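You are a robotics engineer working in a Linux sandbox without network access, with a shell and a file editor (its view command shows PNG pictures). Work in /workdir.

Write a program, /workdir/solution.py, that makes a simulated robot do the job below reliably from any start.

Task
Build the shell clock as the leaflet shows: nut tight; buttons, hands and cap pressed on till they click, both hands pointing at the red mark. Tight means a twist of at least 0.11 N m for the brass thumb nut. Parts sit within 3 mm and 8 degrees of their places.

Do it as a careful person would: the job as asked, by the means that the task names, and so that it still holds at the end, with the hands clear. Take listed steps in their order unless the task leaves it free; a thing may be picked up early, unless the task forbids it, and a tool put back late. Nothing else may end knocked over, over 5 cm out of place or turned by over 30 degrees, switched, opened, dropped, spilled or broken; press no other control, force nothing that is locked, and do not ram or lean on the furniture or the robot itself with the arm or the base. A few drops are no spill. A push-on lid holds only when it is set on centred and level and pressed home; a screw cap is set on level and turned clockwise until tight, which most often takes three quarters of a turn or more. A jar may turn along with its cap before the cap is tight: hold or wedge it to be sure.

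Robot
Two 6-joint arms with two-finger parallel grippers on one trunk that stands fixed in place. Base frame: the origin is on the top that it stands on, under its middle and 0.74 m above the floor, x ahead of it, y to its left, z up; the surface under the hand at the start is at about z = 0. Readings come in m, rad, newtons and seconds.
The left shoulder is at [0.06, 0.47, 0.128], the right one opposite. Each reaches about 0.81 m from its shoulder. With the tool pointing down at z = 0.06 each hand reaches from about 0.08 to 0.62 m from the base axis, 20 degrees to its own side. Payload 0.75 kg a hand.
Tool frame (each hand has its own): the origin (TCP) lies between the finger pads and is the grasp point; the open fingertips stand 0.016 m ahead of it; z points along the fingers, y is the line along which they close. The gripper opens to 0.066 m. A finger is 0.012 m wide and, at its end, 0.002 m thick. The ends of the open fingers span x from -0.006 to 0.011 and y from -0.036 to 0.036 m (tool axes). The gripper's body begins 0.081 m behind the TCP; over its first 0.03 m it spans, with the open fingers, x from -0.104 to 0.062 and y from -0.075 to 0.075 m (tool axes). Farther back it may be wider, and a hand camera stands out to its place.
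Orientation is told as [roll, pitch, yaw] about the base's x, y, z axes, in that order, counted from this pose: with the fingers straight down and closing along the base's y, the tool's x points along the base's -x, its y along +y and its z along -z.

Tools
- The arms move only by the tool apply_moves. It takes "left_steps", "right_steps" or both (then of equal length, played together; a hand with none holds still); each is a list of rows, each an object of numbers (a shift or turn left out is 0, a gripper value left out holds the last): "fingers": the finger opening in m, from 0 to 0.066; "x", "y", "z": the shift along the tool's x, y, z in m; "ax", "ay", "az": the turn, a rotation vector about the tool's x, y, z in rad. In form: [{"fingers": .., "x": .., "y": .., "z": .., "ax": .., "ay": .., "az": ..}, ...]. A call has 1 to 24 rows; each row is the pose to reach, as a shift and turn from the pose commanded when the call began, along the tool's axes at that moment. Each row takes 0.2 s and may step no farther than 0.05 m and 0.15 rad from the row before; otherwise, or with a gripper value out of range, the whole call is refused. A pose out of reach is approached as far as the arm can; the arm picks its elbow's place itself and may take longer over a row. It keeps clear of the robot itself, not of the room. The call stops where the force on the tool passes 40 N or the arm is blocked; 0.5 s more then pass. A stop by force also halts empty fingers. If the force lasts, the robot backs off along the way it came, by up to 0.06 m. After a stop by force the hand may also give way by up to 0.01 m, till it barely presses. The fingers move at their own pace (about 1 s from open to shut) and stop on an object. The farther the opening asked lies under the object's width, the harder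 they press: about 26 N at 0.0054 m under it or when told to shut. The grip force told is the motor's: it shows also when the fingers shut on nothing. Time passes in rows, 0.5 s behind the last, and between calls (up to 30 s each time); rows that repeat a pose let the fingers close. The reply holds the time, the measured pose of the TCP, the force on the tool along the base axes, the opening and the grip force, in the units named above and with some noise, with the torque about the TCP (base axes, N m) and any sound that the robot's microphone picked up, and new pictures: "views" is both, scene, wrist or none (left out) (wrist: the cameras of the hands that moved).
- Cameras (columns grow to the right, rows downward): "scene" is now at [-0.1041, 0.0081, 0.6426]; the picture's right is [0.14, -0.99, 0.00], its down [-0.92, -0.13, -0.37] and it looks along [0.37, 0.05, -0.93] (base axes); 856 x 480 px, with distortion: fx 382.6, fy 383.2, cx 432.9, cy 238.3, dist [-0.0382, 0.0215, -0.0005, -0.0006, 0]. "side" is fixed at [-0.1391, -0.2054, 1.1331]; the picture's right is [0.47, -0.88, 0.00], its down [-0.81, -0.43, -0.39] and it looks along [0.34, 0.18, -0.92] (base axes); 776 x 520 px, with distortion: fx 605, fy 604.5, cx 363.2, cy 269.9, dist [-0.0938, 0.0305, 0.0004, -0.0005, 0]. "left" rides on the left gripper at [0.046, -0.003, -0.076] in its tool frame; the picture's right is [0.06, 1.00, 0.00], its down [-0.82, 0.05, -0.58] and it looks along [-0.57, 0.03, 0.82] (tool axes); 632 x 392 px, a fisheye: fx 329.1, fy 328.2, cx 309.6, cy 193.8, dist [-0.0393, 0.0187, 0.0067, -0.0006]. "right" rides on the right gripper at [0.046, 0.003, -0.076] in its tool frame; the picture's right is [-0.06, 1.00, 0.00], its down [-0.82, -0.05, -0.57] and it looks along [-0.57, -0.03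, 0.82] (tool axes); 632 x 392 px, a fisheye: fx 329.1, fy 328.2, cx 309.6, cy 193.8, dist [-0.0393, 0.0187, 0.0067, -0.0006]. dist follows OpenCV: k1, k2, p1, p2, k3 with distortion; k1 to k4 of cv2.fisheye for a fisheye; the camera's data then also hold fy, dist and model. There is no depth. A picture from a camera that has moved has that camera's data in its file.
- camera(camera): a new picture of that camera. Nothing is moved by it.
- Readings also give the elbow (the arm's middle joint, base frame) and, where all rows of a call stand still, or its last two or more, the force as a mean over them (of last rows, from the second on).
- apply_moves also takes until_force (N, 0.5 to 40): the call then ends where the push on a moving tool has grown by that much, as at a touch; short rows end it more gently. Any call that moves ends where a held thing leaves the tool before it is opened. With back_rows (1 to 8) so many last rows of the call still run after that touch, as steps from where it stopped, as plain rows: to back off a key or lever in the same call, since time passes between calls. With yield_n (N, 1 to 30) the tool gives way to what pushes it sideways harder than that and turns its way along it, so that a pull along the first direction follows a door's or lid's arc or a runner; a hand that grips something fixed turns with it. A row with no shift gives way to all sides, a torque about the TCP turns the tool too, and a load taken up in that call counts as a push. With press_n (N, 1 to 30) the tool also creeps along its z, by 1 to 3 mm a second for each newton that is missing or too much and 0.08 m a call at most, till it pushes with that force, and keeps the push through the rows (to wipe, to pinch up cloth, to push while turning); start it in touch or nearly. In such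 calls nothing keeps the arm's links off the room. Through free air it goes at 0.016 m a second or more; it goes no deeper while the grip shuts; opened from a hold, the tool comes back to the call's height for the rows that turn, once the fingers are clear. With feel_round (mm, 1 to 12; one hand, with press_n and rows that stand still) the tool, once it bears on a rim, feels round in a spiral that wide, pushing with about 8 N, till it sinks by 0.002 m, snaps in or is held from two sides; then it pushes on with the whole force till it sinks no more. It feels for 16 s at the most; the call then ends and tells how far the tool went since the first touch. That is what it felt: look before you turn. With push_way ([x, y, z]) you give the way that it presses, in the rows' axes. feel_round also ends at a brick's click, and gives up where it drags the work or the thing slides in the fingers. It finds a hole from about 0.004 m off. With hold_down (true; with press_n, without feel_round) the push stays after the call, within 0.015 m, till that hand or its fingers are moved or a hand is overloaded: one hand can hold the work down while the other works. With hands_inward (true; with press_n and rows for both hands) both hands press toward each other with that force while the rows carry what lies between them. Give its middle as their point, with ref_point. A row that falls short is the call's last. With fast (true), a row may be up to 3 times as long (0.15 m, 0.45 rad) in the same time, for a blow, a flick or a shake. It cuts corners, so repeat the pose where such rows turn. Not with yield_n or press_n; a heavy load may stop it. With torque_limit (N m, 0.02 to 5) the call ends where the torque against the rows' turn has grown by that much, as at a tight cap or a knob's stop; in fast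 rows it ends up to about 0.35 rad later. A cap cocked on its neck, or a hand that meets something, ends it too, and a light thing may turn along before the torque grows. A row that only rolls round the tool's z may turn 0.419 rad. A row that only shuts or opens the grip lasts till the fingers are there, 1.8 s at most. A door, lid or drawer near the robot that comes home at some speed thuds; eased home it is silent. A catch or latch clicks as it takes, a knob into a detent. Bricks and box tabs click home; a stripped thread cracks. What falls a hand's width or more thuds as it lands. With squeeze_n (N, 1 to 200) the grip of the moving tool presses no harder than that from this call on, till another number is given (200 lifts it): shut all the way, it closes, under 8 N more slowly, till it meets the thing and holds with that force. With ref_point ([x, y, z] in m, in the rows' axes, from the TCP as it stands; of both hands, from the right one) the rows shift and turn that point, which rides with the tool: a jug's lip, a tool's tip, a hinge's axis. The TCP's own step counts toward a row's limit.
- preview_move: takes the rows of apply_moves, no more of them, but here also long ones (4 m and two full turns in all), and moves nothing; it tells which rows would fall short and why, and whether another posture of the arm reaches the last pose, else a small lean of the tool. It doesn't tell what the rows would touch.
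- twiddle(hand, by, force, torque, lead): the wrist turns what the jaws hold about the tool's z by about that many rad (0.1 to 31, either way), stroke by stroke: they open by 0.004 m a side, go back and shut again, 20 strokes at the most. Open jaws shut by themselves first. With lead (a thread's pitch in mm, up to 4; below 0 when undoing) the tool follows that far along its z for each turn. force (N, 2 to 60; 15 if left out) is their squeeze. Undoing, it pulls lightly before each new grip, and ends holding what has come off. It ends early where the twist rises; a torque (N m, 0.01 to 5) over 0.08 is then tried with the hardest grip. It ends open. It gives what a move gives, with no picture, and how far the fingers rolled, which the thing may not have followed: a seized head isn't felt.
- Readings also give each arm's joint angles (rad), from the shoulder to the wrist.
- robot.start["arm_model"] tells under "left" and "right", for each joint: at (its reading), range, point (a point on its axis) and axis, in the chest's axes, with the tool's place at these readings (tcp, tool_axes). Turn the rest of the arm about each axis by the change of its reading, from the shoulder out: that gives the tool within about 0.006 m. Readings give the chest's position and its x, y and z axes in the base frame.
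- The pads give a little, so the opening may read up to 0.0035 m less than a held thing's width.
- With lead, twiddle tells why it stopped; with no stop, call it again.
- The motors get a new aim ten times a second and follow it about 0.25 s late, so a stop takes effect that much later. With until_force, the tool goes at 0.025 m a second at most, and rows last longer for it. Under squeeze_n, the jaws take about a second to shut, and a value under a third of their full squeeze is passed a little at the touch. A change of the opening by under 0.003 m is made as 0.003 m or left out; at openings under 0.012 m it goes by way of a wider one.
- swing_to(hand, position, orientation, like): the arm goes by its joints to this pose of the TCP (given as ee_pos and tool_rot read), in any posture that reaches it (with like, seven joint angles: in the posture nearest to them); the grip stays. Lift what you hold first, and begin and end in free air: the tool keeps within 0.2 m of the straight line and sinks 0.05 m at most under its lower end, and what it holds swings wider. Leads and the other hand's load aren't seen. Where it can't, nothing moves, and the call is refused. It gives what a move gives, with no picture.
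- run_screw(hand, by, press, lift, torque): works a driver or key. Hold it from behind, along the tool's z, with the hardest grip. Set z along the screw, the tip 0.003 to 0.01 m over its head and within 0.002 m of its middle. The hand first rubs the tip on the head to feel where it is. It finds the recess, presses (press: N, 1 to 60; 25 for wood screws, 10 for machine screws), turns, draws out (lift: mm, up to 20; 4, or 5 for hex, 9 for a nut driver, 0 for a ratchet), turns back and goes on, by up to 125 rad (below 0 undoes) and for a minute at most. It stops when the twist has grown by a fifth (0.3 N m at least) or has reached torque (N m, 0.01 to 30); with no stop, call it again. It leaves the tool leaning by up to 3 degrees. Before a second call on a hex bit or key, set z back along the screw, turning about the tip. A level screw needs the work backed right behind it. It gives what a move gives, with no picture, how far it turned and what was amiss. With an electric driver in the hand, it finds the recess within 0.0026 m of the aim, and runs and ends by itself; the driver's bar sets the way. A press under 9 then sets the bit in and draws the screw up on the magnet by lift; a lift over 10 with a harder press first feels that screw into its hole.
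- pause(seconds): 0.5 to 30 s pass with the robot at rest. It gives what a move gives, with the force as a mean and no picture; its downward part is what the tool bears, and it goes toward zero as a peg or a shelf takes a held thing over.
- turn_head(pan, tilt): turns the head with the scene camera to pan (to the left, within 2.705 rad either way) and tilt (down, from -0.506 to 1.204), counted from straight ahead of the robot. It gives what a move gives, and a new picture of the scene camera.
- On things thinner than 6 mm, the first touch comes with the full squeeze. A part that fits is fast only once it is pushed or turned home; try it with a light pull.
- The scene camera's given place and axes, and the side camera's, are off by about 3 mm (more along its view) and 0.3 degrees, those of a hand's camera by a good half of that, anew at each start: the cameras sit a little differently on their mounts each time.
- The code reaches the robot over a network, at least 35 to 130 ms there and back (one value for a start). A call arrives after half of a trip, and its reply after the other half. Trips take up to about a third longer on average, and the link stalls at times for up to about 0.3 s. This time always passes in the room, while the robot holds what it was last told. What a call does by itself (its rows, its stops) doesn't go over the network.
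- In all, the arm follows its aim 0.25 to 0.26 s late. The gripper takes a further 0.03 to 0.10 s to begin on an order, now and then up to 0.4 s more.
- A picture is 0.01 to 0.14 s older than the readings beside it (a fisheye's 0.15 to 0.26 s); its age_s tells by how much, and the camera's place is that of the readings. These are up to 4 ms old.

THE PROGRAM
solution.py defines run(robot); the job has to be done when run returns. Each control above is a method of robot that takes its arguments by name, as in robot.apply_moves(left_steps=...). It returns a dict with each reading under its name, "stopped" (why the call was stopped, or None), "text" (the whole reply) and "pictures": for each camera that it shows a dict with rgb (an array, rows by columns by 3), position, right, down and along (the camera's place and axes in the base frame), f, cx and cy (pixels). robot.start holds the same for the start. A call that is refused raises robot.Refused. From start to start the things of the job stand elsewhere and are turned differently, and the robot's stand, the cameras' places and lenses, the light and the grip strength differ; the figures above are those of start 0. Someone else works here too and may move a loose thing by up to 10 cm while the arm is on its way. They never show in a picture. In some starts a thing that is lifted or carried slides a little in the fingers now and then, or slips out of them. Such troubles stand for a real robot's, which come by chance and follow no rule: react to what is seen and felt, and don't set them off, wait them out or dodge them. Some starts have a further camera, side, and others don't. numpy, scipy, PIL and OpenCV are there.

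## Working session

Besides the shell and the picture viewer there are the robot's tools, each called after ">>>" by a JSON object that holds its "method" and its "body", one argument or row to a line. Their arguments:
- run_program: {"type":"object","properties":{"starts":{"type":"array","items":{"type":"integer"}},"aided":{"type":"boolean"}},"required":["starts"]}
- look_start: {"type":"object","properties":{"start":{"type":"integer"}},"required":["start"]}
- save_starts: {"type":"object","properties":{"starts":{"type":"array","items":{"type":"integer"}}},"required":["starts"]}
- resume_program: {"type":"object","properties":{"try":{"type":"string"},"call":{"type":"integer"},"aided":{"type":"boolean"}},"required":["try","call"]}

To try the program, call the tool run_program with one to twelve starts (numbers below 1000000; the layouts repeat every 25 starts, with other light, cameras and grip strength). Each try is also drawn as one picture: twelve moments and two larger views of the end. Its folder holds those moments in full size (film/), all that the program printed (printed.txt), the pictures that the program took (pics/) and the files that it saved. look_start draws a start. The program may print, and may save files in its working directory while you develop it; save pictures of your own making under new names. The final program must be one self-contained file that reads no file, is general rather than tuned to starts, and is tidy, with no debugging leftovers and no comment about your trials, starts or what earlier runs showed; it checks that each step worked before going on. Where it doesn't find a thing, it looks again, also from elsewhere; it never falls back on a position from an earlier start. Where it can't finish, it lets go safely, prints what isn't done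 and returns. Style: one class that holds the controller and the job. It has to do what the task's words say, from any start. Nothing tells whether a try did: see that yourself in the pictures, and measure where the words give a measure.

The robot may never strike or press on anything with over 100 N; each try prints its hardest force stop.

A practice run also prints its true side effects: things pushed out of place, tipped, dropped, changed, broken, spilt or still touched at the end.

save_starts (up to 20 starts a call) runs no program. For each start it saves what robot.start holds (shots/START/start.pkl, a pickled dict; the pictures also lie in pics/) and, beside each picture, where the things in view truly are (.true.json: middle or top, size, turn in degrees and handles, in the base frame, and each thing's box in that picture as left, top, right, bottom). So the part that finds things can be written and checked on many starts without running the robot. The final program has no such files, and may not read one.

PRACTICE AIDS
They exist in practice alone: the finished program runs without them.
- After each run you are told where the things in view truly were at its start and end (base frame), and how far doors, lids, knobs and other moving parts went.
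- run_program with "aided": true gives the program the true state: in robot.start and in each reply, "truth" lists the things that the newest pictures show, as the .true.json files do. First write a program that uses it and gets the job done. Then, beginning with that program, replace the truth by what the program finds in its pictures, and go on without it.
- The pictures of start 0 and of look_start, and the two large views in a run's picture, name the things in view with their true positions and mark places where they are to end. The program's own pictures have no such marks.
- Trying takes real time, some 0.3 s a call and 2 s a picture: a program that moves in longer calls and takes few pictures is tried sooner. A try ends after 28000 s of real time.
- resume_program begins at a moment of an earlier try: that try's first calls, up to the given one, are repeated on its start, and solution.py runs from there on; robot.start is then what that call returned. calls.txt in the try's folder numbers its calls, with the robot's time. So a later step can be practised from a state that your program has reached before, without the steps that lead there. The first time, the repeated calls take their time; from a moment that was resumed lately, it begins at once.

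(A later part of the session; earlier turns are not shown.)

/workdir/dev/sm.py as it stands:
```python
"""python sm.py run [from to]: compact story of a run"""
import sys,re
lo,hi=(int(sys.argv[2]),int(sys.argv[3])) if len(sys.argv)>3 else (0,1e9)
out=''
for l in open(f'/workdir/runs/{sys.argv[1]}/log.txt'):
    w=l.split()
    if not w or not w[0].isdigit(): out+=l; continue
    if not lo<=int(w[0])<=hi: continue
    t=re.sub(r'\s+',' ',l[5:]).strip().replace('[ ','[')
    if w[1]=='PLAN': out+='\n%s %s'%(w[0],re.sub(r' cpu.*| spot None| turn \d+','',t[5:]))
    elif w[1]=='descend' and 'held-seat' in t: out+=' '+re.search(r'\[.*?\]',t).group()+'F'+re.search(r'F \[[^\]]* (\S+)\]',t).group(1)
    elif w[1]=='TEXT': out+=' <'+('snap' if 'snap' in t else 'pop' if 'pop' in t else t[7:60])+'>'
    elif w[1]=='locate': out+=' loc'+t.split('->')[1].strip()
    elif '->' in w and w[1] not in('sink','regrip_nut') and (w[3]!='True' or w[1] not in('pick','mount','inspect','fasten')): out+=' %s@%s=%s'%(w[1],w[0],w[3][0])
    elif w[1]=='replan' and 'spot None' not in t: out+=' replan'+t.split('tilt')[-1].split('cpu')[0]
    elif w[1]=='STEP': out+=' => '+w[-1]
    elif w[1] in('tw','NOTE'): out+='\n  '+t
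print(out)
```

```bash
cd /workdir
for s in 3 2 1 8 14 18 20 0; do echo "== $s"; python dev/sm.py 018_start$s | grep -v "NOTE truth" | cut -c1-330; done; grep -h "NOTE truth" runs/018_start*/log.txt | grep -v -e washer -e dollar -e nut | head -20
```

```text
== 3

18 ('washer', None) t=32 right cost 0.0 at [249.2 -255.4 20.0] tilt 0
50 ('sand dollar', None) t=89 right cost 0.0 at [349.7 -256.7 20.0] tilt 0
79 ('nut', None) t=135 right cost 0.7 at [443.6 -203.3 12.0] tilt 0
222 ('hour hand', None) t=491 right cost 0.3 at [74.6 -125.1 0.0] turn -51 tilt 0 [0.3 -0.4 9.9]F2.8 insert@244=p <snap> loc[-0.0 -0.2 1.1 -1.5 -15.9 -0.0] => True
256 ('minute hand', None) t=554 right cost 0.3 at [351.5 -348.6 12.0] tilt 0 [-0.5 -0.4 8.2]F2.2 insert@276=p <snap> loc[-0.4 -0.1 2.7 -4.1 3.0 1.0] => True
288 ('cap', None) t=606 right cost 0.0 at [318.8 -392.7 12.0] tilt 0 [-0.1 0.2 8.8]F2.3 insert@309=p <snap> loc[0.3 0.1 2.0 6.3 2.2 -0.0] => True
== 2

18 ('washer', None) t=31 right cost 0.3 at [195.3 -159.6 20.0] tilt 5
53 ('sand dollar', None) t=94 right cost 0.4 at [295.9 -161.2 20.0] tilt 5
87 ('nut', None) t=156 right cost 1.1 at [369.2 -116.8 12.0] tilt 0
221 ('hour hand', None) t=501 right cost 0.4 at [74.8 -141.8 0.0] tilt 0 [0.3 0.2 10.0]F0.4 insert@247=p loc[0.1 -0.2 2.7 1.6 26.1 5.3] <snap> press_top@274=N => True
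277 ('minute hand', None) t=605 right cost 0.4 at [349.5 -245.9 12.0] tilt 0 [-0.0 0.6 13.0]F1.9 insert@301=p loc[-0.6 -0.2 2.0 2.9 31.8 5.6] <snap> press_top@329=N => True
332 ('cap', None) t=704 right cost 0.1 at [276.7 -308.6 12.0] tilt 0 [-0.3 0.4 4.0]F0.2 insert@353=p <snap> loc[-0.1 -0.1 2.1 13.6 4.6 0.0] => True
== 1

18 ('washer', None) t=33 right cost 0.8 at [241.2 -149.6 20.0] tilt 10
55 ('sand dollar', None) t=104 right cost 0.9 at [341.7 -149.2 20.0] tilt 10
91 ('nut', None) t=167 right cost 2.6 at [413.5 -92.7 12.0] tilt 0 spot [220.0 -40.0 12.0]
115 ('nut', None) t=214 left cost 0.6 at [218.2 -38.3 12.0] turn -75 tilt 0
358 ('hour hand', None) t=698 left cost 0.4 at [132.3 -49.6 0.0] turn -134 tilt 0 inspect@363=F => False
366 ('hour hand', None) t=720 left cost 0.5 at [144.6 -98.9 0.0] turn -122 tilt 0 [-0.2 -0.2 8.4]F2.7 insert@390=p <snap> loc[-0.1 -0.0 1.0 2.9 -10.4 5.2] => True
401 ('minute hand', None) t=794 right cost 2.4 at [375.7 -217.8 12.0] turn -99 tilt 15 [-0.3 -0.3 12.4]F3.5 [1.9 1.0 18.4]F9.5 [-0.4 -0.7 3.8]F7.8 insert@431=p <snap> loc[-0.9 -0.9 3.2 -4.4 8.0 12.9] => True
442 ('cap', None) t=881 right cost 0.9 at [286.8 -312.6 12.0] tilt 15 [-0.5 0.7 9.8]F1.3 insert@467=p <snap> loc[0.7 0.4 1.2 14.7 0.6 -0.0] => True
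== 8

18 ('hour hand', None) t=34 right cost 3.1 at [127.8 -316.4 12.0] tilt 30 replan 0 spot [160.0 -100.0 12.0]  set_down@39=T => False
41 ('hour hand', None) t=92 right cost 0.1 at [160.0 -102.8 12.0] tilt 0 [-0.1 -0.1 10.0]F2.3 insert@64=p <snap> loc[-0.2 0.1 1.6 -1.8 -7.0 1.8] => True
75 ('minute hand', None) t=154 right cost 0.9 at [327.3 -258.0 12.0] turn -14 tilt 0 [-0.4 0.1 9.0]F0.9 insert@101=p <snap> loc[-0.0 0.3 2.2 1.7 17.4 -14.1] => True
111 ('cap', None) t=223 right cost 0.0 at [250.7 -352.7 12.0] tilt 0 [0.4 -1.0 6.9]F3.3 insert@133=p <snap> loc[0.2 0.2 1.5 13.4 0.8 -0.0] => True
== 14

18 ('hour hand', None) t=32 right cost 0.3 at [182.2 -316.4 12.0] tilt 0 replan 0 spot [220.0 20.0 12.0]  pick@34=F => False
36 ('hour hand', None) t=73 right cost 4.1 at [169.2 -320.4 0.0] tilt 5 pick@42=F => False
45 ('hour hand', None) t=103 right cost 4.1 at [169.2 -320.4 0.0] tilt 5 replan 0 spot [240.0 -20.0 12.0]  pick@50=F => False
52 ('hour hand', None) t=123 right cost 5.1 at [169.2 -320.4 0.0] tilt 5 pick@58=F => False
== 18

18 ('hour hand', None) t=33 right cost 0.1 at [180.1 -300.3 12.0] tilt 0 [-0.3 -0.1 7.0]F2.4 insert@39=p <snap> loc[-0.0 0.1 1.0 12.6 -4.6 -4.4] => True
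50 ('minute hand', None) t=91 right cost 0.3 at [389.7 -378.9 12.0] turn -39 tilt 0 [-0.6 0.7 8.1]F1.6 insert@68=p <snap> loc[-0.4 0.2 2.4 6.2 8.2 -0.2] => True
80 ('cap', None) t=138 right cost 0.0 at [326.8 -408.8 12.0] tilt 0 [0.1 -0.3 8.3]F2.3 insert@101=p <snap> loc[0.1 -0.2 2.4 15.2 -9.2 0.0] => True
== 20

18 ('hour hand', None) t=34 right cost 0.1 at [174.1 -332.6 12.0] tilt 0 [0.0 0.2 8.3]F3.0 insert@40=p <snap> loc[0.2 0.1 0.5 3.0 -10.6 -0.8] => True
50 ('minute hand', None) t=94 right cost 3.4 at [365.5 -300.3 12.0] tilt 0 [3.0 -2.2 16.9]F10.3 insert@71=N [0.0 -1.8 7.1]F2.0 insert@81=p loc[-1.0 0.5 -6.5 -22.3 -85.3 -1311.7] press_top@106=N fasten@106=F => False visit@109=r loc[-0.0 0.2 -7.5 -1.0 16.3 -778.5] loc[0.1 0.2 -7.7 -0.8 15.7 -770.2] press_top@124=N fasten@124=F =>
== 0

18 ('hour hand', None) t=34 right cost 0.6 at [62.3 -283.5 0.0] turn -7 tilt 0 replan 0 spot [320.0 -40.0 12.0]  set_down@38=T => False
40 ('hour hand', None) t=89 right cost 0.1 at [325.3 -38.3 12.0] tilt 0 insert@58=N [0.6 -1.1 11.0]F2.4 insert@70=N mount@70=F set_down@77=T => False
79 ('hour hand', None) t=174 right cost 0.1 at [339.4 2.0 12.0] tilt 0 [0.3 0.3 11.5]F2.7 insert@102=p <snap> loc[0.1 0.2 0.7 5.9 -12.3 -3.7] => True
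114 ('minute hand', None) t=241 right cost 0.6 at [274.9 -294.3 12.0] tilt 0 [-0.7 0.0 9.9]F2.6 insert@138=p <snap> loc[-0.4 0.0 2.3 -1.3 13.1 -6.4] => True
149 ('cap', None) t=308 right cost 0.1 at [200.6 -346.7 12.0] tilt 0 [-0.2 -0.3 12.0]F2.4 insert@173=p <snap> loc[0.3 0.1 1.3 10.0 -5.0 0.0] => True
```

```bash
cd /workdir; for s in 3 2 1; do echo "== $s"; grep -E "screw|TEXT|regrip_nut ->|pull_tight|tighten|locate" runs/018_start$s/log.txt | awk '$1>85' | grep -v snap | sed -E 's/held-seat //; s/\{.*//; s/ +/ /g' | grep -v "regrip_nut -> pose" | cut -c1-100 | head -${N:-42} | awk '{printf "%s |", $0} NR%2==0{print ""}'; echo; done
```

```text
== 3
 106 screw [-1.6 -0.4 3.1] F [-1.4 -1.2 7.4] T 0.10 J7 2.73 op 22.5  | 109 fit 37 locate 0.87 n84 [ -0.1 -0.1 4.7 -14.2 2.9 -0.0] |
 109 fit 38 locate 0.87 n84 [ -0.1 -0.0 -0.1 -12.9 2.8 -0.0] | 109 fit 39 locate 0.87 n84 [ -0.1 0.0 -5.0 -12.4 2.9 -0.0] |
 109 fit 40 locate 0.86 n84 [ -0.1 0.1 -9.8 -12.1 3.4 -0.0] | 109 locate -> [ -0.1 -0.0 4.9 -12.9 2.8 -0.0] |
 120 screw [-0.1 -0.2 -1.3] F [-0.3 0.6 7.2] T 0.09 J7 2.22 op 22.5  | 121 tighten [-0.5 -1.2 -3.6] F [1.6 1.2 1.5] T 0.07 J7 2.22 op 31.5  |
 131 screw [ 0.6 -1.7 -2.4] F [2.4 1.3 9.0] T 0.13 J7 2.22 op 22.5  | 132 tighten [ 0.6 -1.8 -4.6] F [-0.8 -1.0 0.6] T 0.03 J7 2.22 op 31.5  |
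 143 screw [ 0.1 1.0 -1.9] F [1.0 0.8 9.0] T 0.10 J7 2.22 op 22.5  | 144 tighten [-2.4 1.6 -2.1] F [0.0 2.1 7.8] T 0.05 J7 2.22 op 30.9  |
 155 screw [ 0.2 -0.7 -1.8] F [ 1.7 -0.5 7.0] T 0.13 J7 2.22 op 23.5  | 156 tighten [ 0.4 -0.8 -3.3] F [ 0.3 -0.1 3.0] T 0.03 J7 2.22 op 32.5  |
 166 screw [ 0.4 -0.6 -1.5] F [1.9 2.6 9.3] T 0.10 J7 2.22 op 23.9  | 167 tighten [ 0.6 -1.2 -4.0] F [1.1 1.0 4.6] T 0.10 J7 2.22 op 32.8  |
 179 screw [ 0.0 -2.0 -2.0] F [-2.3 -4.2 5.1] T 0.12 J7 2.22 op 22.5  | 180 tighten [ 0.3 -1.6 -4.4] F [ 0.3 -1.7 1.3] T 0.05 J7 2.22 op 31.5  |
 191 screw [-0.1 1.3 -1.3] F [1.3 2.3 8.1] T 0.10 J7 2.22 op 22.3  | 192 tighten [-1.8 1.5 -2.8] F [0.4 2.2 5.1] T 0.08 J7 2.22 op 31.3  |
 204 screw [-0.1 -1.6 -2.6] F [ 0.9 -0.3 9.7] T 0.31 J7 2.21 op 22.3  | 205 tighten [-0.9 -1.1 -4.3] F [0.7 0.1 5.5] T 0.06 J7 2.22 op 31.1  |
 213 TEXT ['stopped in row 3 (right hand): the torque grew by the amount asked; the commanded pose i | 213 screw [ 0.9 -0.1 -1.6] F [-1.3 -1.0 -0.8] T -0.25 J7 -2.49 op 22.5  |
 214 screw [ 1.0 -0.1 -1.8] F [4.0 4.0 6.8] T 0.37 J7 -2.46 op 22.5  | 215 screw [ 1.0 -0.0 -1.9] F [3.4 3.1 7.3] T 0.42 J7 -2.44 op 22.5  |
 215 pull_tight -> True | 216 tighten [-0.4 -1.1 -3.4] F [0.5 0.7 0.4] T 0.05 J7 -2.43 op 31.5  |
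 218 fit 51 locate 0.81 n84 [ 0.2 -0.2 0.5 9.7 15.6 -0.0] | 218 fit 52 locate 0.82 n83 [ 0.2 -0.2 -4.4 1.9 14.4 -0.0] |
 218 fit 53 locate 0.81 n84 [ 0.3 -0.2 -9.2 9.7 13.2 -0.0] | 218 fit 54 locate 0.80 n84 [ 0.3 -0.2 -14.1 6.9 9.9 -0.0] |
 218 locate -> [ 0.2 -0.2 0.5 9.7 15.6 -0.0] | 218 tighten -> True |
 254 fit 62 locate 0.87 n113 [ -0.0 -0.2 1.1 -1.5 -15.9 -0.0] | 254 fit 63 locate 0.87 n113 [ -0.2 -0.2 -3.6 -1.8 -13.2 -0.2] |
 254 locate -> [ -0.0 -0.2 1.1 -1.5 -15.9 -0.0] | 286 fit 71 locate 0.86 n140 [-0.2 -0.1 2.4 -4.0 0.1 1.2] |
 286 fit 72 locate 0.86 n140 [-0.4 -0.1 -2.3 -4.1 3.0 1.0] | 286 locate -> [-0.4 -0.1 2.7 -4.1 3.0 1.0] |
 317 fit 80 locate 0.79 n79 [ 0.3 0.1 2.0 6.3 2.2 -0.0] | 317 fit 81 locate 0.79 n79 [ 0.2 -0.1 -2.5 13.6 4.1 -0.0] |

== 2
 122 screw [-1.9 -1.0 4.7] F [-1.1 -2.2 -0.2] T 0.07 J7 2.74 op 22.0  | 125 fit 37 locate 0.81 n82 [ 0.0 -0.6 3.7 -44.8 7.9 0.0] |
 125 fit 38 locate 0.81 n82 [ 0.0 -0.4 -0.9 -46.4 7.9 -0.0] | 125 fit 39 locate 0.81 n82 [ 0.0 -0.3 -5.4 -45.2 9.9 -0.0] |
 125 fit 40 locate 0.80 n82 [ 0.0 -0.1 -9.9 -47.6 11.0 -0.0] | 125 locate -> [ 0.0 -0.4 4.1 -46.4 7.9 -0.0] |
 139 screw [ 0.1 -0.9 -1.1] F [0.5 1.0 5.4] T 0.06 J7 2.24 op 22.0  | 140 tighten [-0.2 -0.9 -2.3] F [-0.1 0.8 1.0] T 0.01 J7 2.24 op 31.2  |
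 150 screw [-0.4 -2.6 -1.0] F [-1.2 -5.4 2.1] T 0.11 J7 2.23 op 23.6  | 151 tighten [-0.4 -1.3 -0.8] F [-2.6 -5.9 -0.7] T 0.04 J7 2.23 op 32.3  |
 164 screw [ 0.0 -1.8 -0.7] F [1.9 5.0 7.9] T 0.15 J7 2.23 op 23.6  | 165 tighten [ 2.9 -0.2 -0.5] F [3.6 6.6 5.3] T 0.08 J7 2.23 op 32.7  |
 175 screw [-0.2 -1.7 -1.9] F [3.5 6.2 6.6] T 0.09 J7 2.23 op 22.0  | 176 tighten [-0.3 -1.9 -2.0] F [-2.2 -3.5 -0.9] T 0.08 J7 2.23 op 31.2  |
 189 screw [-1.1 -2.0 -2.2] F [-3.0 -7.2 0.1] T 0.10 J7 2.23 op 22.0  | 190 tighten [-1.1 -1.9 -2.2] F [-1.6 -3.9 -1.1] T 0.09 J7 2.24 op 31.2  |
 200 screw [-0.3 -2.7 -2.5] F [2.0 3.5 8.7] T 0.12 J7 2.23 op 22.0  | 201 tighten [ 0.6 -0.9 -3.5] F [2.0 2.9 1.5] T 0.09 J7 2.23 op 31.2  |
 213 TEXT ['stopped in row 11 (right hand): the torque grew by the amount asked; the commanded pose  | 213 screw [ 0.3 -2.6 -1.1] F [-1.0 0.1 -1.0] T -0.28 J7 1.11 op 22.4  |
 214 screw [ 0.5 -2.5 -1.1] F [2.9 5.1 4.6] T 0.31 J7 1.14 op 22.4  | 215 screw [ 0.7 -2.3 -1.1] F [0.9 1.6 0.9] T 0.29 J7 1.17 op 22.4  |
 215 pull_tight -> True | 216 tighten [-0.1 -1.8 -1.0] F [-1.2 -2.3 -1.5] T 0.06 J7 1.17 op 31.2  |
 218 fit 49 locate 0.85 n84 [ 0.2 0.0 0.2 -3.4 -20.4 0.0] | 218 fit 50 locate 0.85 n84 [ 0.1 0.0 -4.6 -3.4 -18.8 -0.0] |
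 218 fit 51 locate 0.86 n84 [ 0.0 0.1 -9.5 -0.6 -16.2 -0.0] | 218 fit 52 locate 0.84 n84 [ -0.1 0.0 -14.2 -3.9 -16.1 -0.0] |
 218 locate -> [ 0.2 0.0 0.2 -3.4 -20.4 0.0] | 218 tighten -> True |
 260 fit 60 locate 0.76 n111 [-0.1 -0.2 2.4 -1.7 21.9 5.8] | 260 fit 61 locate 0.76 n111 [ 0.1 -0.2 -2.3 1.6 26.1 5.3] |
 260 locate -> [ 0.1 -0.2 2.7 1.6 26.1 5.3] | 314 fit 69 locate 0.80 n115 [-0.6 -0.2 2.0 2.9 31.8 5.6] |
 314 fit 70 locate 0.80 n115 [-0.4 -0.2 -2.4 4.3 35.6 5.6] | 314 locate -> [-0.6 -0.2 2.0 2.9 31.8 5.6] |
 370 fit 78 locate 0.65 n79 [-0.1 -0.1 2.1 13.6 4.6 0.0] | 370 fit 79 locate 0.61 n70 [-0.2 -0.3 -2.0 20.4 -7.2 -0.0] |
 370 locate -> [-0.1 -0.1 2.1 13.6 4.6 0.0] |
== 1
 89 fit 26 locate 0.81 n79 [ 0.2 0.8 0.0 -1.6 2.2 -0.0] | 89 fit 27 locate 0.81 n79 [ 0.2 0.8 -4.9 -3.5 3.5 -0.0] |
 89 fit 28 locate 0.80 n79 [ 0.1 0.7 -9.7 -5.4 5.4 -0.0] | 89 fit 29 locate 0.80 n79 [ 0.1 0.7 -14.6 -6.2 7.2 -0.0] |
 89 locate -> [ 0.2 0.8 0.0 -1.6 2.2 -0.0] | 144 screw [-0.2 -0.3 4.3] F [ 1.1 -3.6 8.9] T 0.09 J7 -2.72 op 22.0  |
 147 fit 39 locate 0.83 n84 [-0.1 -0.1 4.6 8.2 10.7 -0.0] | 147 fit 40 locate 0.83 n84 [-0.1 -0.1 -0.2 6.9 10.0 -0.0] |
 147 fit 41 locate 0.83 n84 [-0.0 -0.2 -5.0 9.7 6.5 -0.0] | 147 fit 42 locate 0.82 n84 [ 0.0 -0.2 -9.9 8.6 5.0 -0.0] |
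 147 locate -> [-0.1 -0.1 4.8 6.9 10.0 -0.0] | 158 screw [-0.9 0.6 -1.2] F [ 1.4 -2.9 7.3] T 0.10 J7 -2.21 op 22.4  |
 159 tighten [-1.0 1.5 -3.2] F [ 0.3 -1.7 1.3] T 0.06 J7 -2.22 op 31.2  | 170 screw [-0.6 -0.1 -1.5] F [ 2.8 -2.9 9.8] T 0.08 J7 -2.21 op 22.4  |
 171 tighten [-1.1 1.1 -4.7] F [ 1.5 -1.7 0.9] T 0.07 J7 -2.21 op 31.2  | 181 screw [-0.6 0.1 -1.5] F [ 1.8 -3.5 9.7] T 0.11 J7 -2.21 op 22.4  |
 182 tighten [-0.6 0.2 -3.3] F [ 0.3 -0.9 1.7] T 0.01 J7 -2.21 op 31.2  | 193 screw [-0.1 -0.4 -2.3] F [ 3.5 -5.1 9.0] T 0.10 J7 -2.21 op 22.4  |
 194 tighten [-1.8 0.7 -4.3] F [ 0.7 -2.0 3.3] T 0.06 J7 -2.21 op 31.6  | 204 screw [-0.6 -0.2 -1.4] F [ 1.7 -3.8 9.9] T 0.08 J7 -2.21 op 22.4  |
 205 tighten [-1.0 0.9 -4.6] F [ 0.7 -1.8 1.3] T 0.06 J7 -2.21 op 31.2  | 215 screw [-4.1 1.3 -2.5] F [ 0.4 -1.3 11.0] T 0.05 J7 -2.21 op 22.0  |
 216 tighten [-3.2 -0.4 -4.4] F [ 0.9 -1.6 2.7] T 0.06 J7 -2.21 op 31.2  | 228 screw [-2.1 0.4 -1.5] F [-1.4 -0.4 10.0] T 0.10 J7 -2.22 op 22.0  |
 229 tighten [-0.3 0.4 -3.3] F [ 0.0 -2.7 4.8] T 0.03 J7 -2.22 op 31.2  | 240 screw [ 0.5 -0.3 -2.3] F [ 2.2 -2.7 9.3] T 0.10 J7 -2.21 op 22.4  |
 241 tighten [ 0.7 1.6 -4.2] F [ 1.2 -1.2 6.3] T 0.07 J7 -2.21 op 31.2  | 250 TEXT ['stopped in row 3 (left hand): the torque grew by the amount asked; the commanded pose is |
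 250 screw [-0.1 0.1 -3.0] F [-1.8 1.3 -0.6] T -0.14 J7 2.49 op 22.4  | 251 screw [-0.2 0.0 -3.2] F [ 4.2 -4.8 6.3] T 0.12 J7 2.45 op 22.4  |
 252 screw [-0.1 0.1 -3.2] F [ 1.6 -3.8 4.9] T 0.18 J7 2.42 op 22.4  | 253 screw [-0.1 0.1 -3.2] F [ 1.6 -2.7 6.2] T 0.10 J7 2.39 op 22.4  |
 254 screw [-0.1 0.1 -3.3] F [ 1.4 -2.4 5.5] T 0.12 J7 2.36 op 22.4  | 255 screw [-0.1 0.1 -3.3] F [ 2.2 -3.7 6.4] T 0.11 J7 2.33 op 22.4  |
 256 screw [ 0.1 0.1 -3.2] F [ 1.7 -3.1 6.4] T 0.10 J7 2.30 op 22.4  | 257 screw [ 0.1 0.0 -3.2] F [ 2.3 -3.2 7.1] T 0.09 J7 2.27 op 22.4  |
 258 screw [ 0.1 0.0 -3.2] F [ 2.0 -2.8 7.9] T 0.10 J7 2.24 op 22.4  | 259 screw [ 0.1 0.0 -3.1] F [ 2.4 -2.2 6.8] T 0.10 J7 2.20 op 22.4  |
 260 screw [ 0.2 0.1 -3.1] F [ 1.8 -3.9 4.6] T 0.08 J7 2.18 op 22.4  | 261 screw [ 0.1 0.1 -3.1] F [-1.0 1.0 1.1] T 0.13 J7 2.15 op 22.4  |
 262 screw [ 0.1 0.1 -3.1] F [-2.4 1.2 2.1] T 0.16 J7 2.12 op 22.4  | 263 screw [ 0.0 0.1 -3.2] F [-2.7 2.9 0.6] T 0.17 J7 2.10 op 22.4  |
```

```bash
cd /workdir; ls; wc -l src/*.py; cat solution.py
```

```text
__pycache__
dev
montage.py
pics
runs
shots
solution.py
src
start0
view
   90 src/a_head.py
  107 src/b_geom.py
  261 src/c_vision.py
  144 src/d_top.py
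  380 src/e_ctrl.py
  190 src/f_plan.py
  381 src/g_job.py
 1553 total
import sys; sys.path.insert(0,'/workdir/dev')
from wrap import *
START=int(os.getcwd().split('start')[-1])
def run(robot):
    d=Dev(robot)
    def job():
        for arm in d.arms: d.anchor(arm)
        d.call('turn_head', pan=0.0, tilt=1.15)
        for step in (STEPS[12:] if START in(3,2,6,1,17) else STEPS[15:]):
            if not any(d.try_step(step) for _ in range(4)): break
        for arm in d.arms: d.park(arm)
    guarded(d,job)
```

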